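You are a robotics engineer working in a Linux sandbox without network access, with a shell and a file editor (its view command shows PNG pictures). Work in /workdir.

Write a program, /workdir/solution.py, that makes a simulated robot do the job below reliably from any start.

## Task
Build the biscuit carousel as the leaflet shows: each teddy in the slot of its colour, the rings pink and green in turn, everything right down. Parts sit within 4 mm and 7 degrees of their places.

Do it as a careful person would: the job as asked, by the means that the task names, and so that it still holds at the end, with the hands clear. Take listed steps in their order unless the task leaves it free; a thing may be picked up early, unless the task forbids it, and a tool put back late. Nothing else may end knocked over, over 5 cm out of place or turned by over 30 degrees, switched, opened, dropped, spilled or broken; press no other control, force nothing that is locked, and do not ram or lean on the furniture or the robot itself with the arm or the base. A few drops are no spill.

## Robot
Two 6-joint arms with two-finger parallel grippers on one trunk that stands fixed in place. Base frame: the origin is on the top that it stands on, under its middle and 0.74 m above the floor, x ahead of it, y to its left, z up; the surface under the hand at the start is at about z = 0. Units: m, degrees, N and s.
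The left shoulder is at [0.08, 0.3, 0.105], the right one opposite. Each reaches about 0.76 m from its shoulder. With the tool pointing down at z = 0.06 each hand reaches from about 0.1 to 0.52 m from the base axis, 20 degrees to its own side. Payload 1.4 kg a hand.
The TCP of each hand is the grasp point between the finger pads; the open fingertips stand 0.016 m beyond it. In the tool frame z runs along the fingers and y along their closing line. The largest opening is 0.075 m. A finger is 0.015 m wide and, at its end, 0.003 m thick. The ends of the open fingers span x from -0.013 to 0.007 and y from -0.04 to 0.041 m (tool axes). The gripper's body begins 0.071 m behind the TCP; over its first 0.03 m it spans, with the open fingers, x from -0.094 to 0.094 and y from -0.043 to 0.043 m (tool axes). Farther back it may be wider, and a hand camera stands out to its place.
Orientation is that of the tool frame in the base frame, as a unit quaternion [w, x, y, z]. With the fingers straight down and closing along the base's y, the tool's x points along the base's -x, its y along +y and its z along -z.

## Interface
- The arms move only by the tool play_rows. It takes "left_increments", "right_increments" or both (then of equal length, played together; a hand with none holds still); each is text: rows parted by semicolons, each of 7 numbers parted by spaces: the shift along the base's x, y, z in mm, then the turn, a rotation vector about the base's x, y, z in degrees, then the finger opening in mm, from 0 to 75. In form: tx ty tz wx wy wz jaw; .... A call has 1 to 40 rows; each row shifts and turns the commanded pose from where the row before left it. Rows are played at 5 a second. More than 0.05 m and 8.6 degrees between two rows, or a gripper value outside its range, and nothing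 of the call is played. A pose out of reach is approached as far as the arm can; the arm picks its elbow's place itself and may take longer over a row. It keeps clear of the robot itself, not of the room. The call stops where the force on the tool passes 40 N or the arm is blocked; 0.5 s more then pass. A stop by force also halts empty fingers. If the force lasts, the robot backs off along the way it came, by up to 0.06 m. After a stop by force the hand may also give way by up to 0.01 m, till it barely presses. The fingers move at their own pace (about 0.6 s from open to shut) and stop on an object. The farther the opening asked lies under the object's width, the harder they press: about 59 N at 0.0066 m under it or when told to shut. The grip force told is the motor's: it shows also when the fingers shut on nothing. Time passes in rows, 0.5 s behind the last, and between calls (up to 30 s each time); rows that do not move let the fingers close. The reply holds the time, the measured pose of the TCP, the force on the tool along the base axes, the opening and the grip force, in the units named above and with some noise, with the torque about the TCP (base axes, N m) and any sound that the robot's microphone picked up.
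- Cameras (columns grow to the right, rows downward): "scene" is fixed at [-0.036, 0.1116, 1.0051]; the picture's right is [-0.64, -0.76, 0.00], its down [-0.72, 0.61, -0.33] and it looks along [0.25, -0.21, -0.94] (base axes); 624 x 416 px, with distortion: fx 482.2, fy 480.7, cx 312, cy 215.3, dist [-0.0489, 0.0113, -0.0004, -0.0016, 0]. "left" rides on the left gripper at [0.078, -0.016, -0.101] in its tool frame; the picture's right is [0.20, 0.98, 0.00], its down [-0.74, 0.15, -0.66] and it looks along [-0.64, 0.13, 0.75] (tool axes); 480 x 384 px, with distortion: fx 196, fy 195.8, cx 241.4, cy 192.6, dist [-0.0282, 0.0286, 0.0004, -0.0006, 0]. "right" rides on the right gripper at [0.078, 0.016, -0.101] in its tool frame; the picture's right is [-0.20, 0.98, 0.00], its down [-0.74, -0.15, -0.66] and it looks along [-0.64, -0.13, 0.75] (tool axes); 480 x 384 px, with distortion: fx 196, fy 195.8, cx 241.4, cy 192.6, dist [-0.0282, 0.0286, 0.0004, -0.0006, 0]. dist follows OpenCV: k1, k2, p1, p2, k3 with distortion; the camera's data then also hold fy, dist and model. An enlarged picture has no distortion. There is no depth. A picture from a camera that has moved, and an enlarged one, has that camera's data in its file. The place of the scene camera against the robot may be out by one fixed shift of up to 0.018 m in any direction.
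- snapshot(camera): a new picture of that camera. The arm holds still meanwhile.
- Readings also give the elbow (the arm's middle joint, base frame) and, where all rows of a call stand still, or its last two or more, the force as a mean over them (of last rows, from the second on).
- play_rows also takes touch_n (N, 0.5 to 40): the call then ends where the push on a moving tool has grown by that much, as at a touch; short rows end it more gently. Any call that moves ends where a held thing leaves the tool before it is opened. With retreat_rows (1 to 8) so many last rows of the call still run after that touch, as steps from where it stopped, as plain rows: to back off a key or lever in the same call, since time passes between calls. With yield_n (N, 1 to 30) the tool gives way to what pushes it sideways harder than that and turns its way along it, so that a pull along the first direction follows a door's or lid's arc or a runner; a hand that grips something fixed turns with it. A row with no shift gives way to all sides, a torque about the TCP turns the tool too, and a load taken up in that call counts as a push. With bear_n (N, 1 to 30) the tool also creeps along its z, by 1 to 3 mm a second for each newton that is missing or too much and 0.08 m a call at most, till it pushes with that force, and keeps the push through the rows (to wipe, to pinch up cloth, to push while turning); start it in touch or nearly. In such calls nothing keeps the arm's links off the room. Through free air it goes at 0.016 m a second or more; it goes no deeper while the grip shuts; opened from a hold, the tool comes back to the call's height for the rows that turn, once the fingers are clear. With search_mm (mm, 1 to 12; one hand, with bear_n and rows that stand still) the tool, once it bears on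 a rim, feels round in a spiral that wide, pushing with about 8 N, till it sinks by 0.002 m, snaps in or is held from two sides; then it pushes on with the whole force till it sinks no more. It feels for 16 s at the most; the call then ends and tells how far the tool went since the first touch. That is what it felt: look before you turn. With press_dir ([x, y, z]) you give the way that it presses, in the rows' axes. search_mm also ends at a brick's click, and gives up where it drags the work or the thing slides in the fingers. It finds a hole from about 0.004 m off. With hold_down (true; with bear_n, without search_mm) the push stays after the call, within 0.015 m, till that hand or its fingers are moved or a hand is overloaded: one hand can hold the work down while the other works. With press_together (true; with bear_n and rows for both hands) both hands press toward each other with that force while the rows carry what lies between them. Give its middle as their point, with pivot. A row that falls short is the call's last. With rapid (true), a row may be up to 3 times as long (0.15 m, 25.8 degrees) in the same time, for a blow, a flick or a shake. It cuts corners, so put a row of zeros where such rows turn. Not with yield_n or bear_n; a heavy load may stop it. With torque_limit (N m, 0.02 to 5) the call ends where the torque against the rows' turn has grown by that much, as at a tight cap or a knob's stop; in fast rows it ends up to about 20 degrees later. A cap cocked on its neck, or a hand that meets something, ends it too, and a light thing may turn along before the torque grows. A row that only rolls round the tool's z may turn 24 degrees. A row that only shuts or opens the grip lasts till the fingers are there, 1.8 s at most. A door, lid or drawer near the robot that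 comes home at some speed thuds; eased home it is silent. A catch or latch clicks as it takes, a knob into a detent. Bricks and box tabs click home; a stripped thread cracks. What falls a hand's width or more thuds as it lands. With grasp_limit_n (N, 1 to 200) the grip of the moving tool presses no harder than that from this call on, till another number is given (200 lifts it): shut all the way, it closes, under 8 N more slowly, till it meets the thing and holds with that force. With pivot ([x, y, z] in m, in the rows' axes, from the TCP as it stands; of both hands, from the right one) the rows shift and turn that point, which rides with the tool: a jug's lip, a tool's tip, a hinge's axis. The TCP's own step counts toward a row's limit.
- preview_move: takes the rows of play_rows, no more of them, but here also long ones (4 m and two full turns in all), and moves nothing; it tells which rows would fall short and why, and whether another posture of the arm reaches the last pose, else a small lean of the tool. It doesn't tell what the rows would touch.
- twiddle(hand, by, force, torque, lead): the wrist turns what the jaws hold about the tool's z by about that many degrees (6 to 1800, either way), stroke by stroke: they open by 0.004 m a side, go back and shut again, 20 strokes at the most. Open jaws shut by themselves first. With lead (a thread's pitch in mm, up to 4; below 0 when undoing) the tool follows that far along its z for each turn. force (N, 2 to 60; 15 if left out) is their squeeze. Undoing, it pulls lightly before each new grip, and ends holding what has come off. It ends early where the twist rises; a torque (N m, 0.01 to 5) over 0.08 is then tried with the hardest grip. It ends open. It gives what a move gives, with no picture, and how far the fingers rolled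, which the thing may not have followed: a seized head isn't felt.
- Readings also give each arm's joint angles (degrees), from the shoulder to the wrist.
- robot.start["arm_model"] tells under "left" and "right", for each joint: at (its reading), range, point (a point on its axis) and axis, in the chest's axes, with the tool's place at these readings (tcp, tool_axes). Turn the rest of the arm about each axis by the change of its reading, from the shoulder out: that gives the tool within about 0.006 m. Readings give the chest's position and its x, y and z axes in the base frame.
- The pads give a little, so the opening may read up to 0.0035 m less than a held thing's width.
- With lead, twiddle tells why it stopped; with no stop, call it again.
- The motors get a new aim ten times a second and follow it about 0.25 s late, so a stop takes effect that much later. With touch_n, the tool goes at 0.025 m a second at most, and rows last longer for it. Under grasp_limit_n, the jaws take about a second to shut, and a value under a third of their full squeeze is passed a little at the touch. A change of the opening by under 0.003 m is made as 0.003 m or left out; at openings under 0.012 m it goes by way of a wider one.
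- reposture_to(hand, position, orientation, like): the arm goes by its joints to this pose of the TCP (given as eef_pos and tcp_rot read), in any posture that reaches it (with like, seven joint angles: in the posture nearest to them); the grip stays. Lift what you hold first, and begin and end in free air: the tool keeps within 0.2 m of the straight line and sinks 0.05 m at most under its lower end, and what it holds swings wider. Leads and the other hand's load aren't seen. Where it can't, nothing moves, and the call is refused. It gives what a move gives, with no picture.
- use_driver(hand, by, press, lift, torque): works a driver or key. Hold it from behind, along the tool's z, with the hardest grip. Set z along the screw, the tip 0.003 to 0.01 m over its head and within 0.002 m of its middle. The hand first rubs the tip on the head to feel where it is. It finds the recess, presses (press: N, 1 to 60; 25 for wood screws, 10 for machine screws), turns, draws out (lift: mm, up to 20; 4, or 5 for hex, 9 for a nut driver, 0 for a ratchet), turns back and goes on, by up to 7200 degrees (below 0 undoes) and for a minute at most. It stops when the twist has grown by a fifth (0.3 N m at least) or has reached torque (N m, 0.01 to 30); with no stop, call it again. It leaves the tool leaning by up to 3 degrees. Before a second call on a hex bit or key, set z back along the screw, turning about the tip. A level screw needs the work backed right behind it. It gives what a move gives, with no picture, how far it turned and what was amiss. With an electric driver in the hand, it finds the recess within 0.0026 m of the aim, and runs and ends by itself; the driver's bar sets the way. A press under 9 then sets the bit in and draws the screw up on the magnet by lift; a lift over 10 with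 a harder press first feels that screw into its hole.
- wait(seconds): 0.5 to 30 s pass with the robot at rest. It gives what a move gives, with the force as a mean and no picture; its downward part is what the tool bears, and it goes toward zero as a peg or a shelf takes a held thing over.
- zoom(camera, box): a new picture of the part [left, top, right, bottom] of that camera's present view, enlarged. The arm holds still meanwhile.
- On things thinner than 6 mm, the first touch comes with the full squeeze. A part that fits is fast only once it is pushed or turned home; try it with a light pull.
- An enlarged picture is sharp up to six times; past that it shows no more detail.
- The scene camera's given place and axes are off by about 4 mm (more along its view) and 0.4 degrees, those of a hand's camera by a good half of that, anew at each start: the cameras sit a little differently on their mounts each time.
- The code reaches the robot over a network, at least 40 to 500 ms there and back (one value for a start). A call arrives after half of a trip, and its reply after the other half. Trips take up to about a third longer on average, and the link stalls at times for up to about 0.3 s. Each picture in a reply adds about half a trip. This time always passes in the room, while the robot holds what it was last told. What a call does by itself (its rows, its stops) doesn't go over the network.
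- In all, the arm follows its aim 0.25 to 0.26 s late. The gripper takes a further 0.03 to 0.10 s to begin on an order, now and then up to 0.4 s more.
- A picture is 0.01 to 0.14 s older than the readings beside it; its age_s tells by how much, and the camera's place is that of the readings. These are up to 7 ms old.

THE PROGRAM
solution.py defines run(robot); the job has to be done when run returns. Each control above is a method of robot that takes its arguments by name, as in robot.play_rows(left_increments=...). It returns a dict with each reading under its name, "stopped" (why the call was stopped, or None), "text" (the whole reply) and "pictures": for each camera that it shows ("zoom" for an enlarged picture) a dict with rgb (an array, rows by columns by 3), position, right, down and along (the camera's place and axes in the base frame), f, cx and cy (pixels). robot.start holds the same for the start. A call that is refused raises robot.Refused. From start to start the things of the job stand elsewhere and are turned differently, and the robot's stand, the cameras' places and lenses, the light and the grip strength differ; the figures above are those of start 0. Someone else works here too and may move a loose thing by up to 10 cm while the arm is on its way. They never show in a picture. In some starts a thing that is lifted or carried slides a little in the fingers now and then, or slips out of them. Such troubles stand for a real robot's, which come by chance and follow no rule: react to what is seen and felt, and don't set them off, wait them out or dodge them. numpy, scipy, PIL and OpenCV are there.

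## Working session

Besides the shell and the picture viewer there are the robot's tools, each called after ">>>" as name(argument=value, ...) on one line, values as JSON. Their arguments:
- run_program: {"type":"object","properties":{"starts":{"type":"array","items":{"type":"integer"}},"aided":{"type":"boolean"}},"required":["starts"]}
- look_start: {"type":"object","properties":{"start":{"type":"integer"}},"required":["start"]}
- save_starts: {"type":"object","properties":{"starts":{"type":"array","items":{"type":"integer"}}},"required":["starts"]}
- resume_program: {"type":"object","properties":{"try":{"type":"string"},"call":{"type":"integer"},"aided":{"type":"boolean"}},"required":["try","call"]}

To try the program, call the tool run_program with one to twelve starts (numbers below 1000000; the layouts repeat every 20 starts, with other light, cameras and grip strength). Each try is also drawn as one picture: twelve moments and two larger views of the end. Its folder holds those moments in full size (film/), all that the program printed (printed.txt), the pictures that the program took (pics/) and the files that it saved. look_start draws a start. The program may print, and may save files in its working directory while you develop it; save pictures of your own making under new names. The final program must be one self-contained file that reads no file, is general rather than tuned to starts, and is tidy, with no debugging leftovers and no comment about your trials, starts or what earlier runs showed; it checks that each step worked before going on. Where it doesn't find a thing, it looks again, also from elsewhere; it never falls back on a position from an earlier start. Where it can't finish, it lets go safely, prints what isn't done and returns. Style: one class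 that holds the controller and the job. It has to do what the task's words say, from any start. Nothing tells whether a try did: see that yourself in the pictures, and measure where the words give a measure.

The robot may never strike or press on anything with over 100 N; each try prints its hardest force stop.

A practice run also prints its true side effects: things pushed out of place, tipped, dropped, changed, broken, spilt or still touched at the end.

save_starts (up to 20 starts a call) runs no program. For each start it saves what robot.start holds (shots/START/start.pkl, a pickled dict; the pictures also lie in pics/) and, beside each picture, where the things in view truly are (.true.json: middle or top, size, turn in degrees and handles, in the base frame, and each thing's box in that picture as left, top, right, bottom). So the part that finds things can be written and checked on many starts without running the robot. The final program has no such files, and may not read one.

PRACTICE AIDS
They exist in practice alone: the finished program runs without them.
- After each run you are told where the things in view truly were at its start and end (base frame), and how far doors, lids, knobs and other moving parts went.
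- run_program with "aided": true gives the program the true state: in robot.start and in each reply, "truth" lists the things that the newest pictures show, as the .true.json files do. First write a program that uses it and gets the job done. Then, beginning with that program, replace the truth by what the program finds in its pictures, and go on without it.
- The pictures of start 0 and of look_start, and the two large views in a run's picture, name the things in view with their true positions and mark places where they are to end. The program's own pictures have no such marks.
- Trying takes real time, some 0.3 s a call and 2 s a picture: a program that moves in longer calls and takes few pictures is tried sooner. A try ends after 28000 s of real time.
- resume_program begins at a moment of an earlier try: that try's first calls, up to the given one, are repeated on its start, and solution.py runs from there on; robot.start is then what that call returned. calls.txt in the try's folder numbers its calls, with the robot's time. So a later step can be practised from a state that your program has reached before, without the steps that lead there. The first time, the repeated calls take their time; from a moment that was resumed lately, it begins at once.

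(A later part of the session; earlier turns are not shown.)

```bash
cd /workdir; cat src/c_vision.py
```

```text
# ---------------------------------------------------------------- vision

def ramp(values, low, high):
    return np.clip((values - low) / (high - low), 0, 1)


class Camera:
    """A pinhole camera at a pose, and the robot's own bodies that may stand in its sight."""

    def __init__(self, frame, focal, middle, size, robot=()):
        self.pose, self.focal, self.middle, self.size = frame, focal, np.array(middle), np.array(size)
        self.robot = list(robot)

    def project(self, points):
        local = apply(inverse(self.pose), points)
        return local[..., :2] / np.maximum(local[..., 2:], 1) * self.focal + self.middle

    def shows(self, pixels, margin=3):
        return ((pixels > margin) & (pixels < self.size - 1 - margin)).all(-1)

    def scale(self, point):
        """Pixels per millimetre at a point."""
        return self.focal / max(apply(inverse(self.pose), point)[2], 1)

    def first_hits(self, pixels, things):
        """The index of the nearest thing at each pixel (or -1), and its paint there."""
        rays = np.c_[(pixels - self.middle) / self.focal, np.ones(len(pixels))]
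        nearest = np.full(len(rays), np.inf)
        owners, paints = np.full(len(rays), -1), np.zeros(len(rays), int)
        for index, thing in enumerate(things):
            frame = inverse(self.pose) @ thing.pose
            near = np.nonzero(length(np.cross(unit(rays), apply(frame, thing.shape.centre))) < thing.shape.radius)[0]
            if not len(near):
                continue
            corners = apply(frame, thing.shape.triangles)
            volumes = np.einsum('ij,ij->i', thing.shape.normals @ frame[:3, :3].T, corners[:, 0])
            faces = np.nonzero((volumes < 0) & (corners[..., 2].max(1) > 1))[0]
            flat = corners[faces, :, :2] / np.maximum(corners[faces, :, 2:], 0.01)
            low, high, u, v = flat.min(1), flat.max(1), rays[near, :1], rays[near, 1:2]
            ray, face = np.nonzero((u >= low[:, 0]) & (u <= high[:, 0]) & (v >= low[:, 1]) & (v <= high[:, 1]))
            ray, face = near[ray], faces[face]
            weights = np.einsum('ij,ikj->ik', rays[ray], np.cross(corners[face], np.roll(corners[face], -1, 1)))
            inside = (weights <= 0).all(1)
            ray, face = ray[inside], face[inside]
            depths = volumes[face] / weights[inside].sum(1)
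            np.minimum.at(nearest, ray, depths)
            won = depths == nearest[ray]
            owners[ray[won]], paints[ray[won]] = index, thing.shape.paints[face[won]]
        return owners, paints

    def edges(self, thing, others=(), count=260):
        """Visible points of a thing where a paint ends: their places on it, outward image normals and paints."""
        starts, ends, paints = thing.shape.borders(apply(inverse(thing.pose), self.pose[:3, 3]))
        runs = self.project(apply(thing.pose, ends)) - self.project(apply(thing.pose, starts))
        travelled = np.r_[0, np.cumsum(np.minimum(length(runs), self.size[0]))]
        spacing = max(travelled[-1] / count, 2.5)
        marks = np.arange(spacing / 2, travelled[-1], spacing)
        edge = np.searchsorted(travelled, marks) - 1
        share = (marks - travelled[edge]) / np.diff(travelled)[edge]
        points = starts[edge] + share[:, None] * (ends - starts)[edge]
        normals, paints = unit(runs[edge, ::-1] * (-1, 1)), paints[edge]
        pixels = self.project(apply(thing.pose, points))
        scene = [thing] + [other for other in others if other is not thing]
        owners, shown = self.first_hits(np.r_[pixels - 0.8 * normals, pixels + 0.8 * normals], scene)
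        inner, outer = shown.reshape(2, -1)
        keep = self.shows(pixels) & (owners[:len(pixels)] == 0) & (inner == paints) & (outer != paints)
        return points[keep], normals[keep], paints[keep]


class View(Camera):
    """An undistorted picture with its camera's pose, and how much each pixel looks like each paint."""

    def __init__(self, picture, frame, robot=()):
        super().__init__(frame, picture['f'], (picture['cx'], picture['cy']), picture['rgb'].shape[1::-1], robot)
        sharp, smooth = (cv2.GaussianBlur(picture['rgb'].astype(np.float32), (0, 0), sigma) for sigma in (0.7, 1.5))
        self.colours = smooth + (sharp - smooth) * ramp(smooth.max(2, keepdims=True), 30, 80)
        red, green, blue = np.log(self.colours + 6).transpose(2, 0, 1)
        warm, cool = red - green - 0.04, blue - green + 0.04
        lit, bright = ramp(self.colours.max(2), 8, 20), ramp(self.colours.max(2), 30, 55)
        layers = {
            'plain': 0 * lit,
            'pink': np.minimum(ramp(warm + 1.3 * cool, 0.05, 0.5), ramp(warm - cool, 0, 0.12)),
            'green': np.minimum(ramp(-warm - 0.25 * cool, 0.04, 0.33), ramp(-warm, -0.08, 0.08)),
            'purple': np.minimum(ramp(cool, 0.03, 0.3), ramp(cool - warm, -0.15, 0.03)),
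            'yellow': np.minimum(ramp(-cool, 0.15, 0.6), ramp(-cool - 2.6 * warm, -0.05, 0.25)),
            'white': (1 - ramp(np.hypot(warm - 0.03, cool + 0.03), 0.15, 0.42)) * (0.6 + 0.4 * bright),
            'red': np.minimum(ramp(warm + cool, 0.2, 0.9), ramp(warm - cool, 0.1, 0.3)),
            'pale': 5 * ramp(cv2.GaussianBlur(warm + cool, (0, 0), 1.3), -0.25, 0.2),
            'biscuit': np.minimum(ramp(-cool, 0.15, 0.55), ramp(warm, 0.03, 0.2)),
        }
        self.layers = [layers[name] * lit for name in PAINTS]
        self.soft_layers = [cv2.GaussianBlur(layer, (0, 0), 1.3) for layer in self.layers]

    def match(self, pixels, normals, paints, reach):
        """How far along each normal the picture's edge lies, and whether there is one."""
        taps = np.arange(-3, 3.1, 0.5)
        kernel = -taps * np.exp(-taps ** 2 / 2)
        kernel /= kernel[kernel > 0].sum()
        steps = np.arange(-2 * round(reach) - 6, 2 * round(reach) + 7) / 2
        probes = pixels[:, None] + steps[:, None] * normals[:, None]
        drop = sliding_window_view(read_layers(self.layers, paints, probes), len(taps), 1) @ kernel
        colours = sample(self.colours, probes)
        change = length(sliding_window_view(colours, len(taps), 1) @ kernel)
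        if paints[0] == PALE:
            drop = np.clip(drop, -0.05, 0.3) + 1.3 * change / (length(colours[:, 6:-6]) + 30)
        steps, rows = steps[6:-6], np.arange(len(pixels))
        best = np.argmax(np.minimum(drop, 0.7 + 0.1 * drop) * (1 - 0.4 * (steps / reach) ** 2), 1)
        peak = np.argmax(change * np.maximum(drop, 0) * (abs(steps - steps[best, None]) <= 2), 1)
        peak = np.clip(peak, 1, len(steps) - 2)
        before, at, after = (change[rows, peak + k] for k in (-1, 0, 1))
        vertex = np.clip((before - after) / np.minimum(2 * (before - 2 * at + after), -1e-6), -1, 1)
        return steps[peak] + vertex / 2, drop[rows, best] > 0.15

    def contrasts(self, thing, offsets, others=None):
        """For each shift of a thing, how well its paints end where its edges would be."""
        points, normals, paints = self.edges(thing, () if others is None else [*others, *self.robot], 70)
        if len(points) < 15:
            return np.zeros(len(offsets))
        pixels = self.project(apply(thing.pose, points)[:, None] + offsets)
        across = max(2, 2.5 * KINDS[thing.kind].roughness * self.scale(thing.centre)) * normals[:, None]
        steps = (read_layers(self.soft_layers, paints, pixels - across)
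                 - read_layers(self.soft_layers, paints, pixels + across))
        return np.clip(steps / (0.35 if thing.colour == 'pale' else 0.6), -0.5, 1).mean(0)

    def support(self, thing, others):
        """How well the picture bears a thing out: by the contrast at its edges. A pale thing has little of that, so
        it must also be even in colour, and stand on baking paper or, if it has fallen, outshine the ground."""
        contrast = self.contrasts(thing, np.zeros((1, 3)), others)[0]
        if thing.colour != 'pale' or contrast <= 0:
            return contrast
        spokes = apply(thing.pose, thing.shape.triangles[::3].mean(1)) - thing.centre
        pixels = self.project(thing.centre + np.r_[0.75 * spokes, 1.6 * spokes])
        owners = np.where(self.shows(pixels), self.first_hits(pixels, [thing, *others, *self.robot])[0], 1)
        inner, outer = pixels[None, :len(spokes)][:, owners[:len(spokes)] == 0], pixels[None, owners < 0]
        if not inner.size or not outer.size:
            return contrast
        ground = (ramp(sample(self.colours, inner).mean() / sample(self.colours, outer).mean(), 0.4, 0.85) if thing.astray
                  else ramp(sample(self.layers[PAINTS.index('white')], outer).mean(), 0.35, 0.95))
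        return min(3 * contrast, 1 - ramp(sample(self.layers[PALE], inner).std(), 0.15, 0.4), ground)

    def search(self, thing, rest, centre, radius, count, known=()):
        """The likeliest poses of a thing that lies like `rest` on a free spot within a radius of a centre."""
        pitch = np.clip(2.5 / self.scale(centre), 1.5, 4)
        steps = np.arange(-radius, radius, pitch)
        cells = np.stack(np.meshgrid(centre[0] + steps, centre[1] + steps, [0.0]), -1).reshape(-1, 3)
        cells = cells[self.shows(self.project(cells + apply(rest, thing.shape.centre)))]
        if not len(cells):
            return []
        paint, lying = PAINTS.index(thing.colour), rest[2, 2] < 0.99
        inset, enough = (0.2, 0.1) if lying else (0.6, 0.3)
        core = thing.shape.triangles[thing.shape.paints == paint].mean(1)
        core = apply(rest, core[np.linspace(0, len(core) - 1, 13).astype(int)]) * (inset, inset, 1)
        pixels = self.project(core[:, None] + cells)
        shades, whites = (sample(self.soft_layers[each], pixels) for each in (paint, PAINTS.index('white')))
        cells = cells[(whites.min(0) > 0.5) & (shades.std(0) < 0.25) if paint == PALE else shades.mean(0) > enough]
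        cells = cells[self.first_hits(self.project(cells + apply(rest, thing.shape.centre)), known)[0] < 0]
        period = 360 if lying else max(KINDS[thing.kind].symmetry, 1)
        stride = 6 if lying and thing.shape.radius > 50 else 12 if lying or thing.shape.radius > 70 else 30
        hopes = []
        for tile in np.unique(cells // 50, axis=0):
            group = cells[(cells // 50 == tile).all(1)]
            for yaw in range(0, period, 360 if thing.kind == 'base' else stride):
                thing.pose = pose(group.mean(0)) @ turn(Z, yaw) @ rest
                scores = self.contrasts(thing, group - group.mean(0))
                hopes += [(scores[k], yaw, group[k]) for k in np.argsort(-scores)[:40] if scores[k] > 0.13]
        hopes.sort(key=lambda hope: -hope[0])
        around = np.stack(np.meshgrid(*[np.arange(-2, 3) * pitch] * 2, [0.0]), -1).reshape(-1, 3)
        poses = []
        while hopes and len(poses) < count:
            _, _, cell = hopes[0]
            hopes = [hope for hope in hopes if length(hope[2] - cell) > 12]
            tries = []
            for yaw in range(0, period, stride // 2):
                thing.pose = pose(cell) @ turn(Z, yaw) @ rest
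                scores = self.contrasts(thing, around)
                tries.append((scores.max(), pose(around[scores.argmax()]) @ thing.pose))
            poses.append(max(tries, key=first)[1])
        return poses


def sample(image, pixels):
    pieces = [cv2.remap(image, piece, None, cv2.INTER_LINEAR, borderMode=cv2.BORDER_REPLICATE)
              for piece in np.array_split(pixels.astype(np.float32), pixels.shape[1] // 30000 + 1, 1)]
    return np.concatenate(pieces, 1)


def read_layers(layers, paints, pixels):
    """Each row of pixels read in the layer of its own paint."""
    values = np.zeros(pixels.shape[:2], np.float32)
    for paint in np.unique(paints):
        values[paints == paint] = sample(layers[paint], pixels[paints == paint])
    return values


@dataclass
class Freedom:
    """A thing or view that a fit may move: about the axes of a frame, by so many standard deviations."""
    mover: object
    frame: np.ndarray
    spread: np.ndarray


@dataclass
class Fit:
    agreed: dict = field(default_factory=dict)
    expected: dict = field(default_factory=dict)
    information: np.ndarray = None

    def share(self, thing):
        return self.agreed[thing] / max(self.expected[thing], 20)


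def fit(views, things, freedoms, others=(), reaches=(5, 2.5, 1.2, 0.8)):
    """Moves the free things and views until the things' edges lie on those in the pictures."""
    origins = [free.mover.pose for free in freedoms]
    prior = np.concatenate([free.spread for free in freedoms]) ** -2.0
    state, result = np.zeros(len(prior)), Fit()
    for reach in reaches:
        groups = []
        for view, thing in product(views, things):
            points, normals, paints = view.edges(thing, [*things, *others, *view.robot])
            scale = view.scale(thing.centre)
            if len(points):
                pixels = view.project(apply(thing.pose, points))
                offsets, found = view.match(pixels, normals, paints, np.clip(reach * scale, 2, 30))
                groups.append((view, thing, points, normals, np.sum(pixels * normals, 1) + offsets, found, scale))
        for narrowing in (1, 0.7, 0.5, 0.35):
            system, pull = np.diag(prior), -prior * state
            result.agreed, result.expected = dict.fromkeys(things, 0), dict.fromkeys(things, 0)
            for view, thing, points, normals, targets, found, scale in groups:
                world = apply(thing.pose, points)
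                errors = targets - np.sum(view.project(world) * normals, 1)
                slopes = edge_slopes(view, thing, world, normals, freedoms)
                noise = np.hypot(0.4, KINDS[thing.kind].roughness * scale)
                weights = found / (1 + (errors / max(reach * scale * narrowing, 1.5 * noise)) ** 2) ** 2
                weights *= min(1, 40 / len(points)) / noise ** 2
                system += slopes.T @ (slopes * weights[:, None])
                pull += slopes.T @ (weights * errors)
                result.agreed[thing] += int(np.sum(found & (abs(errors) < 2.5 * noise)))
                result.expected[thing] += len(points)
            state = state + np.linalg.solve(system, pull)
            for free, origin, twist in zip(freedoms, origins, state.reshape(-1, 6)):
                free.mover.pose = free.frame @ from_twist(twist) @ inverse(free.frame) @ origin
            result.information = system
    return result


def slid(views, part, pad, widest, others):
    """Where pictures show a held part best, if it may have shifted and turned between the pads."""
    steps = np.arange(-16.5, 17, 1.5)
    offsets = np.array([(x, 0, z) for x in steps for z in steps]) @ pad[:3, :3].T
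    tries = []
    for pitch in np.arange(-(widest // 6), widest // 6 + 1) * 6:
        probe = Thing(part.kind, part.colour, pad @ turn(Y, pitch) @ inverse(pad) @ part.pose)
        scores = sum(view.contrasts(probe, offsets, others) for view in views) - 0.004 * (length(offsets) + abs(pitch))
        tries.append((scores.max(), pose(offsets[scores.argmax()]) @ probe.pose))
    return max(tries, key=first)[1]


def screwed(views, pole, guess, others, held=False):
    """A pole's pose screwed along its own stripes, which all look alike, until its free end is where they end."""
    end, way = (-0.5, -1) if held else (POLE_LENGTH - 1.5, 1)
    rises = np.arange(-20, 20.1, 0.5)
    axis = apply(pole.pose, (end + rises)[:, None] * Z)
    rod = fixture(pole.pose, drum(4, -25, POLE_LENGTH + 25))
    votes = -0.25 * abs(rises - apply(inverse(pole.pose), guess[:3, 3])[2])
    for view in views:
        across = unit(np.cross(pole.pose[:3, 2], axis[0] - view.pose[:3, 3])) * np.linspace(-3.6, 3.6, 9)[:, None]
        pixels = view.project(axis[:, None] + across)
        visible = view.shows(pixels[:, 4]) & (view.first_hits(pixels[:, 4], [rod, *others, *view.robot])[0] == 0)
        red = sample(view.layers[PAINTS.index('red')], pixels).max(1)
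        votes += way * np.cumsum(np.minimum(red - 0.35, 0.35) * visible)
    rise = rises[votes.argmax()]
    return pole.pose @ shift(z=rise) @ turn(Z, rise * 180 / STRIPE_PITCH)


def edge_slopes(view, thing, points, normals, freedoms):
    """Pixels that each edge point moves along its normal per unit of each freedom."""
    local = apply(inverse(view.pose), points)
    depth = local[:, 2:]
    push = np.c_[normals, -np.sum(normals * local[:, :2] / depth, 1)] * view.focal / depth @ view.pose[:3, :3].T
    columns = []
    for free in freedoms:
        sign = (free.mover is thing) - (free.mover is view)
        along = sign * push @ free.frame[:3, :3]
        columns += [along, np.cross(apply(inverse(free.frame), points), along)]
    return np.hstack(columns)
```

```bash
cd /workdir; cat ax.py; echo ------; cat bench.py; echo ------; cat harness.py; echo -----; cat dv.py
```

```text
"""axial error of held poles: believed height above seat minus the true one"""
import re,glob,sys
for run in sorted(glob.glob('runs/%s_start*'%sys.argv[1])):
    T=open(run+'/dev.txt').read().split('\n'); out=''
    for a,b in zip(T,T[1:]):
        if 'PLAN red' in a: out+=' |'
        m=re.search(r'sight v(\d+) pole.*TRUE \[(.*?)\]',a); k=re.search(r'above \[(.*?)\]',b)
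        if m and k: out+=' %.0f'%(float(k[1].split()[2])-(float(m[2].split()[2])-67))
    print(run[5:],out)
------
"""replays logged sight() calls"""
import sys,numpy as np,dv,carousel as C
from carousel import *
def builder(L,k):
    r=L['views'][k]; d=CarouselBuilder(type('R',(),dict(start=L['start']))); T=[Thing(*t) for t in r['things']]
    d.base=T[0]; d.loose=T[1:]; d.racks=[fixture(p,tuple(b)) for p,b in r['racks']]; d.surveyed=True
    for a,(tool,w) in zip(d.arms,r['tools']):
        e=next((v['errors'] for v in L['views'][k:k+4] if v['arm']==a.name),None)
        if e is not None: a.errors=e
        a.joints,a.width=a.joints_for(tool),w
    return d
def cases(L):
    V=L['views']; k=0
    while k<len(V)-1:
        if len(V[k].get('fitted',(0,[]))[1])==2 and V[k]['tag']:
            n=k
            while n<len(V) and len(V[n].get('fitted',(0,[]))[1])==2 and V[n]['n']-V[k]['n']==n-k and n-k<V[k].get('count',2): n+=1
            yield k,n; k=n
        else: k+=1
def truth(r,t):
    T=[x for x in r['truth'] or [] if t.kind in x['name']]
    return min(T,key=lambda x:length(np.array(x['centre'])*1000-t.centre)) if T else None
def replay(L,k,n,keep=None):
    r=L['views'][k]; d=builder(L,k); arm=d.arms[r['arm']=='right']; (pk,pc,pp),(ak,_,ap)=r['fitted'][1]
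    last=[e for e in L['log'][:r['n']-(L['views'][0]['n']-1 if False else 0)] if e['name']=='play_rows']
    held=r.get('held',None)
    if held is None: held=last[-1]['r'][arm.name+'_grasp_force']>1
    if 'was' in r and not held: d.loose.append(Thing(pk,pc,r['was']))
    part=min((t for t in d.loose if (t.kind,t.colour)==(pk,pc)),key=lambda t:length(t.foot-r.get('was',pp)[:3,3]))
    seat=min((s for s in d.seats if s.takes(part)),key=lambda s:length((apply(d.base.pose,s.pose[:3,3])-pp[:3,3])*(1,1,0.01)))
    if seat.on: seat.on.part=next(t for t in d.loose if t.kind=='roof')
    if held: arm.load,arm.load_pose=part,inverse(arm.tool)@part.pose
    else: d.loose.remove(part)
    todo=[(L['views'][i],dv.mkview(L,i)) for i in range(k,n)]; used=[]
    def look(a,c,rad):
        q,v=min((x for x in todo if x[0]['arm']==a.name),key=lambda x:abs(x[0]['radius']-rad)); used.append(v); return v
    d.look=look; was=part.pose
    try: frame,share=d.sight(seat,part,arm)
    except Trouble as e: return k,str(part),held,str(e)
    if keep is not None: keep.update(d=d,views=used,part=part,frame=frame,arm=arm,seat=seat)
    tp,tb=truth(r,part),truth(r,d.base); F=arm.tool@PAD
    err=tp and tb and (part.centre-apply(frame,d.base.shape.centre)-(np.array(tp['centre'])-tb['centre'])*1000).round(1)
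    return k,str(part),'H' if held else '-','%.2f'%share,'err',err,'tilt %.1f'%angle(part.pose[:3,2],frame[:3,2]),tp and tp['tilt'],'moved',dv.show(inverse(F)@part.pose@inverse(was)@F)
if __name__=='__main__':
    for run in sys.argv[1:]:
        L=dv.load(run); print(run)
        for k,n in cases(L): print(*replay(L,k,n))
------
"""dev harness: logs robot calls and views"""
import sys, pickle, time, traceback, glob, numpy as np, cv2
import carousel as C, dv
from carousel import *
from dv import show
class Logged:
    def __init__(s,robot): s.r=robot; s.start=robot.start; s.Refused=robot.Refused; s.log=[]; s.t=0; s.n=0; s.truth=None; s.last={}
    def __getattr__(s,name):
        f=getattr(s.r,name)
        def g(**kw):
            r=f(**kw); s.n+=1; s.t=r.get('time_s',s.t); s.truth=r.get('truth',s.truth)
            if name!='zoom': s.last=r
            if r.get('stopped'): print('   STOPPED',r['stopped'])
            for line in r['text'].split('\n'):
                if 'sound' in line.lower() or 'heard' in line.lower(): print('   SOUND',line[:200])
            for k in r:
                if 'reach' in k and name=='play_rows': print('   SHORT',k,r[k])
            s.log.append(dict(name=name,kw=kw,r={k:v for k,v in r.items() if k!='pictures'})); return r
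        return g
def brief(ts): return [(t.kind,t.colour,t.pose.copy()) for t in ts if t.kind not in('fixture','arm')]
class Dev(C.CarouselBuilder):
    def __init__(s,robot,resume=None):
        if resume:
            st=pickle.load(open(glob.glob('/workdir/runs/%s*/state_%d.pkl'%resume)[0],'rb')); start=st.pop('start0'); s.__dict__.update(st); s.robot=Logged(robot); s.robot.n=resume[1]; s.robot.start=start
            for t in s.things():
                if t.kind!='fixture': t.shape=shape_of(t.kind,t.colour)
            s.__dict__.setdefault('vacated',[]); s.__dict__.setdefault('stand',[fixture(shift(), drum(58, 0, 1000)), *(fixture(pose(a.foot), drum(55, 0, 145)) for a in s.arms)])
            for a in s.arms: a.__dict__.setdefault('failed_at',[]); a.__dict__.setdefault('grasp_limit',200); a.__dict__.setdefault('grip',None); a.__dict__.setdefault('taken_from',None)
            for a,b in zip(s.seats,[x for y in leaflet_steps() for x in y]): a.pose,a.depth=b.pose,b.depth
        else: super().__init__(Logged(robot))
        s.views=[]; s.moves=[]; s.t0=time.time(); s.tag=''
        fit0=C.fit
        def fit(views,things,freedoms,others=(),*a,**k):
            r=fit0(views,things,freedoms,others,*a,**k); s.lastfit=(views,things,others,r); s.fits=getattr(s,'fits',[])[-3:]+[r]; return r
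        C.fit=fit
    def say(s,*a): print('[%d t%.0f]'%(s.robot.n,s.robot.t),*a,flush=True)
    def checkpoint(s):
        st={k:v for k,v in s.__dict__.items() if k not in('robot','views','moves','lastfit','fits')}; st['start0']=s.robot.start
        pickle.dump(st,open('state_%d.pkl'%s.robot.n,'wb')); s.say('checkpoint')
    def play(s,arm,path,in_touch=False):
        q0=arm.joints; l0=arm.solve(arm.command)-q0
        try: super().play(arm,path,in_touch)
        finally: s.moves.append(dict(n=s.robot.n,arm=arm.name,q0=q0,l0=l0,path=np.array(path),q=arm.joints,touch=in_touch))
    def glide(s,arm,goal,speed=8,in_touch=False):
        a=arm.tool; super().glide(arm,goal,speed,in_touch)
        if arm.load and speed<8: print('     %s%s miss'%('T' if in_touch else 'g',(goal[:3,3]-a[:3,3]).round(1)),(apply(arm.tool,arm.load_pose[:3,3])-apply(goal,arm.load_pose[:3,3])).round(1),'Fz',s.robot.last[arm.name+'_force'][2],'sq',arm.squeeze)
    def look(s,arm,centre,radius):
        view=super().look(arm,centre,radius)
        view.rec=dict(n=s.robot.n,arm=arm.name,tag=s.tag,pose=view.pose,f=view.focal,c=view.middle,rgb=cv2.imencode('.png',view.rgb)[1],joints=arm.joints,slack=arm.slack,centre=centre,radius=radius,
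            errors=arm.errors,tools=[(a.tool,a.width) for a in s.arms],things=brief(s.things()),racks=[(r.pose,r.shape.blocks[0]) for r in s.racks],truth=s.robot.truth)
        s.views.append(view.rec); return view
    def true(s,thing):
        T=[t for t in s.robot.truth or [] if thing.kind in t['name']]
        if not T: return ''
        t=min(T,key=lambda t:length(np.array(t['centre'])*1000-thing.centre)); return 'TRUE %s yaw %s tilt %s'%(np.array(t['centre'])*1000,t['yaw'],t['tilt'])
    def locate(s,part,view,aside=()):
        was=part.pose; s.best=0
        try: super().locate(part,view,aside)
        finally:
            s.say(' locate v%d'%(len(s.views)-1),part.kind,'like %.2f'%s.best,part.centre.round(1),'moved',show(inverse(was)@part.pose),s.true(part)); view.rec['fitted']=(view.pose,brief([part]))
    def settle_part(s,*a):
        r=super().settle_part(*a); s.best=max(getattr(s,'best',0),r); a[0].likes=getattr(a[0],'likes',[])+[round(r,2)]
        if len(a[0].likes)==2: s.checked=getattr(s,'checked',[])+[a[0]]; a[1].rec['fitted']=(a[1].pose,brief([a[0]]))
        return r
    def err(s,p):
        import lay
        T=[np.array(t['centre'])*1000 for v in s.views[-1:]+s.views[:40] for t in v['truth'] or [] if p.kind in t['name']]
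        return min([length(t-p.centre) for t in T]+[999])
    def take_stock(s,arm,view,*a):
        n=len(s.loose); k=len(s.views)-1; s.checked=[]; super().take_stock(arm,view,*a); view.rec['fitted']=(view.pose,brief(s.loose[n:]))
        s.say('stock v%d'%k,*['%s%s %s %s e%.0f;'%('' if p in s.loose else 'NO ',p.kind,' '.join(map(str,p.likes)),p.foot[:2].round(),s.err(p)) for p in s.checked])
    def calibrate(s):
        super().calibrate(); s.say('CAL',show(s.base.pose),s.true(s.base),*['\n   %s %s'%(np.degrees(a.errors[:6]).round(1),a.errors[16:19].round()) for a in s.arms])
    def move_base(s,f):
        s.say('MOVEBASE',show(inverse(s.base.pose)@f),s.true(s.base)); super().move_base(f)
    def sight(s,seat,part,arm):
        was=part.pose; r=None; s.fits=[]; s.lastfit=None; k=len(s.views); held=part is arm.load
        try: r=super().sight(seat,part,arm); return r
        finally:
          if s.lastfit:
            views,things,others,res=s.lastfit; F=arm.tool@PAD if part is arm.load else pose(part.centre)
            for v in views: v.rec['fitted']=(v.pose,brief(things))
            s.views[k].update(held=held,was=was,seat=s.seats.index(seat) if seat in s.seats else -1,count=len(s.views)-k)
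            s.say(' sight v%d'%(len(s.views)-2),part.kind,*['%.2f/%d %.2f/%d;'%(q.share(things[0]),q.expected[things[0]],q.share(things[1]),q.expected[things[1]]) for q in s.fits],'part',show(inverse(F)@part.pose@inverse(was)@F),'base',r and show(inverse(s.base.pose)@r[0]),s.true(part))
    def grip(s,arm,*a):
        n=s.robot.n; super().grip(arm,*a); s.say(' held width %.1f force %s steps %d'%(arm.width,arm.squeeze,s.robot.n-n))
    def watching_posts(s,p):
        r=super().watching_posts(p); s.say('PLAN',p.seat,p.arm.name,'cost %.0f tilt %.0f width %d short %d posts %d'%(p.cost,angle(p.grasp[:3,2],-Z),p.grip.width,p.short,len(r))); s.tag=str(p.seat); return r
    def aim(s,p):
        g=super().aim(p); s.say('   above',(apply(p.arm.tool,p.arm.load_pose[:3,3])-apply(g,p.arm.load_pose[:3,3])).round(1)); return g
    def complete(s,seat):
        s.checkpoint(); super().complete(seat)
    def survey(s,seat):
        n=s.robot.n; super().survey(seat)
        if s.robot.n>n+10: s.checkpoint()
    def recover(s):
        s.say('RECOVER',[(a.name,str(a.load),a.squeeze,round(a.width,1)) for a in s.arms]); super().recover()
    def inspect(s,*a):
        ap=C.apart
        def apart(a,b):
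            r=ap(a,b)
            if sys._getframe(1).f_code.co_name=='inspect': s.say(' INSPECT',np.round(r,1))
            return r
        C.apart=apart
        try: return super().inspect(*a)
        finally: C.apart=ap
    def save(s): pickle.dump(dict(start=s.robot.start,log=s.robot.log,views=s.views,moves=s.moves,errors=[a.errors for a in s.arms]),open('log.pkl','wb'))
_init=C.View.__init__
def init(self,picture,*a,**k): _init(self,picture,*a,**k); self.rgb=picture['rgb']
C.View.__init__=init
def main(robot,f,resume=None,cls=Dev):
    import sys,contextlib
    with open('dev.txt','w') as out, contextlib.redirect_stdout(out):
        d=cls(robot,resume)
        try: f(d)
        except Exception: print(traceback.format_exc()[-1500:])
        finally: d.say('real %.0f s'%(time.time()-d.t0)); d.save()
    print('placed',sum(bool(s.part) for s in d.seats),'retries',open('dev.txt').read().count('Trying again'),'real %.0f'%(time.time()-d.t0))
-----
"""dev drawing helpers for carousel views"""
import numpy as np, cv2, pickle
import carousel as C
from mont import montage
np.set_printoptions(precision=2,suppress=True,linewidth=170)
def picpose(p):
    R=np.c_[p['right'],p['down'],p['along']]; u,_,v=np.linalg.svd(R); return C.pose(np.array(p['position'])*1000,u@v)
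def overlay(view,things,others=(),up=1,crop=None,gamma=0.7,match=True):
    im=(255*(np.clip(view.colours,0,255)/255.)**gamma).astype(np.uint8)
    im=cv2.resize(im,None,fx=up,fy=up,interpolation=cv2.INTER_CUBIC)
    for t in things:
        P,n,pa=view.edges(t,[*things,*others,*view.robot])
        if not len(P): continue
        uv=view.project(C.apply(t.pose,P)); sc=view.scale(t.centre); off,found=view.match(uv,n,pa,max(2,0.8*sc)); noise=np.hypot(0.4,0.2*sc)
        for u,o,f in zip(uv,off,found):
            col=(0,255,255) if (f and abs(o)<2.5*noise) or not match else (255,0,0)
            q=(u+0.5)*up-0.5; cv2.circle(im,(int(q[0]*16),int(q[1]*16)),14,col,-1,cv2.LINE_AA,4)
    if crop is not None:
        c=((view.project(crop[0])+0.5)*up).astype(int); r=crop[1]
        im=cv2.copyMakeBorder(im,r,r,r,r,cv2.BORDER_CONSTANT); c=np.clip(c,0,view.size*up).astype(int); im=im[c[1]:c[1]+2*r,c[0]:c[0]+2*r]
    return im
def show(T): v=C.to_twist(T); return np.r_[v[:3],np.degrees(v[3:])].round(1)
def load(run):
    import glob
    return pickle.load(open(glob.glob(f'/workdir/runs/{run}*/log.pkl')[0],'rb'))
def mkview(L,k,robot=True):
    v=L['views'][k]; rgb=cv2.imdecode(v['rgb'],1)
    view=C.View(dict(rgb=rgb,f=v['f'],cx=v['c'][0],cy=v['c'][1]),v['pose']); view.rgb=rgb
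    if robot:
        for name,(tool,w) in zip(('left','right'),v['tools']): view.robot+=C.Arm(name,L['start']).bodies(tool,w)
    return view
def raw(L,ks,cols=4,scale=1,name='m'):
    ks=[k for k in ks if k<len(L['views'])]
    montage([cv2.imdecode(L['views'][k]['rgb'],1) for k in ks],cols,name,['%d n%d %s %s'%(k,L['views'][k]['n'],L['views'][k]['arm'][0],L['views'][k]['tag']) for k in ks],scale)
def fitted(run,ks,cols=3,up=1,name='m',dots=True):
    L=load(run) if isinstance(run,str) else run; ims=[]; ks=[k for k in ks if k<len(L['views'])]
    for k in ks:
        r=L['views'][k]; v=mkview(L,k); P,T=r.get('fitted',(v.pose,[])); v.pose=P; T=[C.Thing(*t) for t in T]
        others=[o for o in (C.Thing(*t) for t in r['things']) if not any(o.kind==t.kind and C.length(o.centre-t.centre)<15 for t in T)]
        ims.append(overlay(v,T if dots else [],others,up=up)[::-1,::-1])
    montage(ims,cols,name,['%d n%d %s'%(k,L['views'][k]['n'],L['views'][k]['arm'][0]) for k in ks])
```

```bash
cd /workdir; cat src/b_shapes.py | sed -n 1,288p
```

```text
# ---------------------------------------------------------------- painted meshes

PAINTS = ('plain', 'pink', 'green', 'purple', 'yellow', 'white', 'red', 'pale', 'biscuit')
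PALE = PAINTS.index('pale')  # a white that is only a shade pinker than baking paper
SLOT_COLOURS = ('purple', 'yellow', 'pink', 'green')
DECK, DOWEL_TOP, SLOT_RADIUS, HOLE_RADIUS = 28, 131, 58, 60
RING_HEIGHT, POLE_LENGTH, STRIPE_PITCH, ROOF_PLATE, ROOF_HEIGHT = 16, 118, 19, 8, 50
TAB, STICK, POLE_DEPTH, STICK_DEPTH = 14, 30, 20, 16
UPRIGHT = turn(X, 90)


class Shape:
    """Painted triangles for the cameras, and blocks (centre, half sizes, corner radius) for the planner."""

    def __init__(self, pieces, blocks=()):
        self.triangles = np.concatenate([triangles for triangles, _ in pieces])
        self.paints = np.concatenate([paints for _, paints in pieces])
        self.blocks = np.array(blocks, float).reshape(-1, 7)
        corners = self.triangles.reshape(-1, 3)
        self.centre = (corners.min(0) + corners.max(0)) / 2
        self.radius = length(corners - self.centre).max()
        a, b, c = self.triangles.transpose(1, 0, 2)
        self.normals = np.cross(b - a, c - a)
        ids = np.unique(corners.round(3) + 0.0, axis=0, return_inverse=True)[1].reshape(-1, 3).tolist()
        owner = {(face[k], face[k - 2]): i for i, face in enumerate(ids) for k in range(3)}
        self.neighbours = np.array([[owner.get((face[k - 2], face[k]), -1) for k in range(3)] for face in ids])

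    def surface(self, spacing):
        """Points all over the surface, about a spacing apart."""
        points = []
        for corners in self.triangles:
            cuts = int(length(corners - np.roll(corners, 1, 0)).max() / spacing * 1.5) + 1
            shares = np.array([(i, j, cuts - i - j) for i in range(cuts + 1) for j in range(cuts + 1 - i)])
            points.append(shares @ corners / cuts)
        points = np.concatenate([self.triangles.reshape(-1, 3), *points])
        return points[np.unique(points // spacing, axis=0, return_index=True)[1]]

    def borders(self, eye):
        """Start, end and paint of the edges at which a paint ends, as seen from the eye."""
        facing = np.einsum('ij,ij->i', self.normals, eye - self.triangles[:, 0]) > 0
        shown = np.append(np.where(facing, self.paints, 0), 0)
        face, k = np.nonzero((shown[:-1, None] > 0) & (shown[self.neighbours] != shown[:-1, None]))
        return self.triangles[face, k], self.triangles[face, k - 2], self.paints[face]


def skin(loops, paint):
    """Surface through counter-clockwise loops; paint is a name or a function of angle and height."""
    ahead = np.roll(loops, -1, axis=1)
    triangles = np.concatenate([np.stack([loops[:-1], ahead[:-1], ahead[1:]], 2),
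                                np.stack([loops[:-1], ahead[1:], loops[1:]], 2)]).reshape(-1, 3, 3)
    sides = triangles[:, 1:] - triangles[:, :1]
    triangles = triangles[length(np.cross(sides[:, 0], sides[:, 1])) > 1e-6]
    names = [paint if isinstance(paint, str) else paint(heading(middle), middle[2]) for middle in triangles.mean(1)]
    return triangles, np.array([PAINTS.index(name) for name in names])


def circle(sides):
    angles = np.arange(sides) * 2 * np.pi / sides
    return np.c_[np.cos(angles), np.sin(angles)]


def loft(outline, profile, paint):
    """An outline scaled and raised by each (scale, height) of the profile."""
    return skin(np.array([np.c_[outline * scale, np.full(len(outline), z)] for scale, z in profile]), paint)


def mirrored(half):
    half = np.array(half, float)
    return np.r_[half, half[-2:0:-1] * (-1, 1)]


def moved(frame, *pieces):
    return [(apply(frame, triangles), paints) for triangles, paints in pieces]


def hull(points):
    points = np.array(points, float)
    solid = ConvexHull(points)
    triangles = points[solid.simplices]
    normals = np.cross(triangles[:, 1] - triangles[:, 0], triangles[:, 2] - triangles[:, 0])
    inward = np.einsum('ij,ij->i', normals, solid.equations[:, :3]) < 0
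    triangles[inward] = triangles[inward, ::-1]
    return triangles, np.zeros(len(triangles), int)


def box(*spans):
    return hull(list(product(*spans)))


def drum(radius, low, high):
    return 0, 0, (low + high) / 2, radius, radius, (high - low) / 2, radius


def slab(half_x, half_y, low, high):
    return 0, 0, (low + high) / 2, half_x, half_y, (high - low) / 2, 0


def stripes(count, phase=0):
    return lambda azimuth, _: ('pink', 'white')[int((azimuth - phase) % 360 * count / 360) % 2]


def iced(outline, colour, core, face):
    """A biscuit lying flat, iced on both faces."""
    icing = loft(outline, [(1, core), (0.99, face - 0.7), (0.95, face), (0, face)], colour)
    return [loft(outline, [(0, -core), (1.03, -core), (1.03, core), (0, core)], 'plain'),
            icing, *moved(turn(Y, 180), icing)]


HEART = mirrored([(0, -17), (3.6, -13.4), (8.4, -8.4), (12.6, -3.6), (15.1, 0.6), (15.8, 4), (15.1, 7.6),
                  (12.6, 11), (8.1, 12.6), (4.2, 11.5), (1.5, 9), (0, 6.7)])
TEDDY = mirrored([(0, 15.1), (4.7, 15.4), (9.2, 16), (13.2, 14.9), (16.7, 15.3), (20.5, 17.3), (23.2, 20.5),
                  (24.3, 24.5), (24, 27.3), (22.2, 29.7), (19.2, 30.7), (16.5, 33), (13.7, 37.5), (13.1, 39.4),
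                  (14.7, 42.5), (16.4, 47), (17, 51.5), (16.6, 55), (16.8, 56.3), (18, 58.7), (17.9, 61),
                  (16.5, 62.8), (14.2, 63.5), (12.2, 63.1), (10.7, 61.7), (9.5, 59.9), (5.2, 60.7), (0, 60.9)])


def base_shape(_):
    pieces = [loft(circle(32), [(100, 0), (100, 5), (84, 5), (84, DECK - 2.4), (0, DECK - 2.4)], 'plain'),
              loft(circle(64), [(83, DECK - 2.4), (83, DECK - 1.6), (81.4, DECK), (0, DECK)], 'white'),
              loft(circle(12), [(4, DECK), (4, DOWEL_TOP - 4), (2, DOWEL_TOP), (0, DOWEL_TOP)], 'biscuit')]
    corners = np.repeat([(1, 1), (-1, 1), (-1, -1), (1, -1)], 4, 0) * (4.6, 13.6)
    arcs = circle(12)[[(3 * side + k) % 12 for side in range(4) for k in range(4)]]
    frame = np.array([np.c_[corners + radius * arcs + (SLOT_RADIUS, 0), np.zeros(16)] for radius in (4.95, 2.85)])
    for k, colour in enumerate(SLOT_COLOURS):
        dot = moved(shift(74), loft(circle(16), [(5.2, 0), (0, 0)], colour))
        pieces += moved(turn(Z, 90 * k) @ shift(z=DECK + 0.1), skin(frame, colour), *dot)
    return Shape(pieces, [drum(100, 0, 12), drum(84, 0, DECK), drum(4, DECK, DOWEL_TOP)])


def ring_shape(colour):
    layers = [loft(circle(32), [(20.2, low), (radius, low + 0.8), (radius, high - 0.8), (20.2, high)], paint)
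              for low, high, radius, paint in ((0, 4.5, 21, colour), (4.5, 11.5, 21.7, 'plain'), (11.5, 16, 21, colour))]
    faces = [loft(circle(32), [(5.5, 0), (20.2, 0)], colour),
             loft(circle(32), [(20.2, 16), (5.5, 16), (5.5, 11.5)], colour),
             loft(circle(32), [(5.5, 11.5), (5.5, 0)], 'plain')]
    return Shape(layers + faces, [drum(21.5, 0, RING_HEIGHT)])


def teddy_shape(colour):
    face = (moved(shift(y=-9.3), loft(HEART * (0.456, 0.443), [(1, 5.4), (0, 5.4)], 'white'))
            + moved(shift(y=8.6), loft(circle(16), [(5.6, 5.4), (0, 5.4)], 'white')))
    body = iced(TEDDY - (0, 36), colour, 3, 5) + face + moved(turn(Y, 180), *face)
    return Shape(moved(shift(z=36) @ UPRIGHT, *body) + [box((-12, 12), (-3, 3), (0, 16))],
                 [slab(12, 3, 0, TAB), slab(25, 5, TAB, 32), slab(18.5, 5, 32, 64)])


def pole_shape(_):
    pitch = STRIPE_PITCH / 6
    ends = [2.5, POLE_LENGTH - 2.5]
    heights = np.r_[ends[0], POLE_LENGTH / 2 + pitch * np.arange(-17, 18), ends[1]]
    profile = [(0, 0), (2, 0)] + [(4.55, z) for z in heights] + [(2, POLE_LENGTH), (0, POLE_LENGTH)]

    def helix(azimuth, z):
        return ('red', 'white')[int((azimuth - (z - POLE_LENGTH / 2) * 30 / pitch) % 180 // 90)]

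    return Shape([loft(circle(12), profile, helix)], [drum(4.5, 0, POLE_LENGTH)])


def meringue_shape(_):
    profile = [(0, 0), (11.3, 0), (12.2, 3), (12.1, 6.5), (11.3, 10.3), (9.2, 15), (6.4, 19.2), (0.5, 26.2), (0, 26.2)]
    return Shape([loft(circle(24), profile, 'pale')], [drum(12, 0, 13), drum(8, 13, 26)])


def roof_shape(_):
    scallops = circle(96) * (75.8 + 4.1 * abs(np.cos(np.arange(96) * np.pi / 6)))[:, None]
    pieces = [loft(scallops, [(0, 0), (1, 0), (1, ROOF_PLATE), (0, ROOF_PLATE)], 'biscuit'),
              loft(circle(48), [(45.2, ROOF_PLATE), (45.2, ROOF_PLATE + 1.2), (21.1, 12)], stripes(16)),
              loft(circle(24), [(21.1, 12), (21.1, 33.2), (9, ROOF_HEIGHT), (4, ROOF_HEIGHT)], stripes(8))]
    bead = loft(circle(8), [(2, 0), (2.25, 1.1), (1.6, 2.5), (0, 3.1)], 'pink')
    for k in range(16):
        if k % 4 != 2:
            pieces += moved(turn(Z, 22.5 * k) @ shift(73, 0, ROOF_PLATE), bead)
    return Shape(pieces, [drum(80, 0, ROOF_PLATE), drum(45, 0, 11), drum(21, 0, 38), drum(14, 0, ROOF_HEIGHT)])


def heart_shape(_):
    stick = loft(circle(8), [(0, 0), (2, 2), (2, STICK + 2)], 'white')
    return Shape(moved(shift(z=STICK + 17) @ UPRIGHT, *iced(HEART, 'pink', 2.5, 4)) + [stick],
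                 [drum(2, 0, STICK), slab(9, 4, STICK, STICK + 9), slab(16, 4, STICK + 9, STICK + 30)])


@dataclass(frozen=True)
class Grip:
    width: float  # between the fingers
    height: float  # above the part's foot
    squeeze: float  # in newtons
    bearings: tuple = (0,)  # toward which the fingers may lean, apart from the part's own periods
    penalty: float = 0
    floor: float = 0  # height above the foot that the fingertips stay over


@dataclass(frozen=True)
class Kind:
    make_shape: object
    rest_height: float  # of its foot, where it is laid out
    leeway: tuple  # how far it may be off that height, off the vertical and off a guess at its turn
    symmetry: int  # degrees after which it looks the same, 0 if round
    period: int  # degrees after which it fits its seat again, 0 if it always does
    grips: tuple = ()
    falls: tuple = (0,)  # tilts at which it comes to lie if it is dropped
    wobble: float = 3  # degrees by which the cameras may find it turned in the fingers
    likeness: tuple = (0.58, 0.38)  # that a picture must have with it: to be found, and to be known again
    roughness: float = 0.2  # by which its outline departs from the mesh

    @property
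    def turns(self):
        return [turn(Z, yaw) for yaw in range(0, 360, self.period or 15)]


KINDS = {
    'base': Kind(base_shape, 0, (3, 0.2, 10), 360, 360),
    'roof': Kind(roof_shape, 4, (3, 1, 10), 90, 90, (Grip(42.5, 24, 11, tuple(range(0, 90, 15)), floor=12),)),
    'teddy': Kind(teddy_shape, 10, (3, 1.5, 10), 180, 180, (Grip(10, 40, 15), Grip(36, 54, 12, (90,), 6)), (90,),
                  likeness=(0.58, 0.3)),
    'ring': Kind(ring_shape, 4, (3, 12, 0.01), 0, 0, (Grip(41, 9.5, 9),)),
    'pole': Kind(pole_shape, 8, (0.1, 0.8, 90), 180, 0, (Grip(9, 92, 15), Grip(9, 76, 15)), (90,)),
    'heart': Kind(heart_shape, 8, (3, 1.5, 10), 180, 180,
                  (Grip(8.5, STICK + 15, 15), Grip(32, STICK + 20, 9, (90,), 6)), (90,)),
    'meringue': Kind(meringue_shape, 4, (1.5, 0.5, 0.01), 0, 0, (Grip(22.7, 9, 2.6),), (0, 110),
                     wobble=1.5, likeness=(0.8, 0.5), roughness=0.45),
}


@lru_cache(None)
def shape_of(kind, colour):
    return KINDS[kind].make_shape(colour)


@dataclass(eq=False)
class Thing:
    kind: str
    colour: str
    pose: np.ndarray
    shape: Shape = None
    astray: bool = False  # it has fallen or was let go on the carousel, so it may lie anyhow

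    def __post_init__(self):
        self.shape = self.shape or shape_of(self.kind, self.colour)

    def __str__(self):
        return f'{self.colour} {self.kind}'

    @property
    def centre(self):
        return apply(self.pose, self.shape.centre)

    @property
    def foot(self):
        return self.pose[:3, 3]

    @property
    def heights(self):
        return apply(self.pose, self.shape.triangles)[..., 2]

    @property
    def on_top(self):
        """Its pose, raised where that would put it into the table."""
        return shift(z=max(0, -self.heights.min())) @ self.pose


def fixture(frame, block):
    """A plain block that stands in the way."""
    centre, half = np.array(block[:3]), np.array(block[3:6])
    return Thing('fixture', 'plain', frame, Shape([box(*zip(centre - half, centre + half))], [block]))


class Obstacles:
    """The blocks of things; an arm's are padded, as the robot keeps its arms well apart."""

    def __init__(self, things):
        frames = np.array([thing.pose @ pose(block[:3]) for thing in things for block in thing.shape.blocks])
        blocks = np.concatenate([thing.shape.blocks for thing in things])
        self.axes, self.centres = frames[:, :3, :3].astype(np.float32), frames[:, None, :3, 3].astype(np.float32)
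        self.halves, self.corners = blocks[:, None, 3:6].astype(np.float32), blocks[:, 6:].astype(np.float32)
        self.padding = np.array([[25 * (thing.kind == 'arm')] for thing in things for _ in thing.shape.blocks], np.float32)
        self.spikes = (frames[:, :3, 3] + frames[:, :3, 2] * blocks[:, 5:6])[blocks[:, 4] < 9]

    def distances(self, points):
        """From each point to the nearest block; below zero inside one."""
        beyond = abs((points.astype(np.float32) - self.centres) @ self.axes) - self.halves
        across = outside(beyond[..., 0] + self.corners, beyond[..., 1] + self.corners) - self.corners
        return (outside(across, beyond[..., 2]) - self.padding).min(0)


def outside(a, b):
    return np.sqrt(np.maximum(a, 0) ** 2 + np.maximum(b, 0) ** 2) + np.minimum(np.maximum(a, b), 0)
```

```bash
cd /workdir; export OMP_NUM_THREADS=1 OPENBLAS_NUM_THREADS=1; python3 ax.py '03[45]' | head -c 3000; grep -n -A14 "PLAN red" runs/035_start4/dev.txt | head -30 | cut -c1-260
```

```text
034_start0 
034_start10  | 6 7 7 11 | 4 2 4 | -1 -0 -0 | 0 -1 -0 | 0 0 0
034_start13 
034_start2  | -1 0 0 | 0 -1 -1 | -1 -0 -0 | -1 -1 -1
034_start5  | -0 0 -0 | -0 -1 -1 | 0 0 0 | -1 -1 -1
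034_start8  | -1 -2 -1 | -1 -1 0 0 -0 0 -0 1 -0 | -1 -1 -0 | -0 -1 -1
035_start0  | 5 1 2 | 0 0 -0 | -2 -1 -2 | -1 -1 -1
035_start1 
035_start11  | -1 1 1 | 1 0 -0 | -0 -1 -1 | -1 -1 -1
035_start12  | -2 1 2 | 1 1 1 | -0 -1 -0 | 0 0 1
035_start13  | -0 -0 0 | 0 | -0 -0 0 | 0 -1 -1 | -11 -9 -7 -1 -0 0
035_start14 
035_start15  | 2 1 1 | 1 1 1 | 1 1 1 | -0 -1 -0
035_start3 
035_start4  | 10 9 10 8 8 8 9 8 17 21 | 3 | 2 2 1 | 1 1 1 | 0 0 -0 | 0 0 -0
035_start6  | 0 1 2 | 2 1 0 | 1 1 1 | -0 0 -0
035_start7  | 1 7 7 6 6 6 6 1 2 | 0 0 1 | -1 0 -0 | 1 | -4 -3 -3 | -2 -1 -1
035_start9 
209:[354 t668] PLAN red pole left cost 8 tilt 35 width 9 short 0 posts 3
210-[357 t678]  locate v145 pole like 0.84 [467.2 300.8  67. ] moved [-0.2  3.   0.1  0.9  0.4  3.4] TRUE [466. 301.  67.] yaw -90.0 tilt 0
211-[359 t682]  locate v146 pole like 0.85 [467.7 301.5  66.5] moved [ 0.5 -1.4 -0.5 -0.6 -0.4 -4.9] TRUE [466. 301.  67.] yaw -90.0 tilt 0
212-[362 t686]  locate v147 pole like 0.79 [468.  301.4  66.5] moved [ 0.   0.1  0.   0.3 -0.3  3. ] TRUE [466. 301.  67.] yaw -90.0 tilt 0
213-[366 t693]  held width 7.9 force 13.8 steps 1
214-[370 t703]  sight v148 pole 0.73/260 0.66/83; part [ -6.6  -1.5  -6.4 -50.5   0.5 -68.7] base [ 0.4 -0.3 -2.3  0.4  0.1  0.2] TRUE [408. -95. 102.] yaw -136.0 tilt 1
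215-[370 t703]    above [ 1.1  1.5 45.4]
216-     g[ -1.7   0.4 -18.5] miss [-0.3  0.7 -0.7] Fz 1.4 sq 14.0
217-[373 t706]  sight v150 pole 0.71/171 0.69/86; part [ 0.8  0.3 -1.  -0.5 -0.1  0.3] base [-1.6 -0.2 -2.1  0.2  0.4  0.1] TRUE [407. -94.  84.] yaw -137.0 tilt 0
218-[373 t706]    above [ 1.7  2.3 26.4]
219-     g[-0.8 -0.5 -2.4] miss [ 0.4 -0.1  1.4] Fz 1.3 sq 13.3
220-     T[ 0.  -0.4 -8.3] miss [ 1.1  1.2 -0.7] Fz 1.5 sq 13.4
221-     T[-0.6 -1.1 -3.8] miss [ 0.8  1.2 -4. ] Fz -0.6 sq 13.3
222-     T[-0.7 -0.6 -0.6] miss [ 0.8 -0.1  1.6] Fz 0.1 sq 13.6
223-     T[-0.5  0.3 -6.1] miss [ 0.3 -0.3  6. ] Fz 3.2 sq 13.5
--
261:[421 t765] PLAN red pole left cost 10 tilt 51 width 9 short 0 posts 3
262-[425 t778] MOVEBASE [-5.5 -1.8 -2.5  0.   0.2 -0.8] TRUE [362. -54.  65.] yaw -90.0 tilt 0
263-[425 t778]  sight v168 pole 0.58/368 0.62/91; 0.75/335 0.61/89; part [ 12.   -0.6  11.4 118.3 -23.7 120.7] base [ 0.   0.  -2.5  0.   0.2 -0. ] TRUE [ 415. -103.   86.] yaw 134.0 tilt 16
264-[425 t778]    above [ 17.3 -22.   22.2]
265-Trying again: the red pole lies otherwise in the fingers than planned.
266-[425 t778] RECOVER [('left', 'red pole', 13.5, 7.9), ('right', 'None', 0.1, 74.9)]
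267:[429 t790] PLAN red pole left cost 5 tilt 41 width 9 short 0 posts 3
268-[433 t806]  sight v170 pole 0.71/270 0.87/85; part [-0.8  0.3  0.8 -3.8  2.9 -3.1] base [ 3.4  1.9 -2.2  0.1 -0.   0.4] TRUE [400. -96. 100.] yaw -133.0 tilt 3
269-[433 t806]    above [-7.   2.9 35. ]
270-     g[ 2.8  1.1 -8.2] miss [ 0.6 -1.7 -0.3] Fz 0.8 sq 14.8
271-[436 t808]  sight v172 pole 0.70/228 0.83/86; part [ 0.5  0.9 -0.2 -0.3 -0.2 -0.1] base [ 2.8  2.4 -2.   0.2 -0.   0.2] TRUE [405. -97.  92.] yaw -132.0 tilt 1
272-[436 t808]    above [ 1.7 -1.  26.5]
273-     g[-1.1  0.8 -2.4] miss [-0.5  2.8 -4.5] Fz -1.1 sq 13.6
274-     g[ 0.1 -1.6  4.4] miss [ 0.5 -0.6  0.4] Fz -2.2 sq 13.6
```

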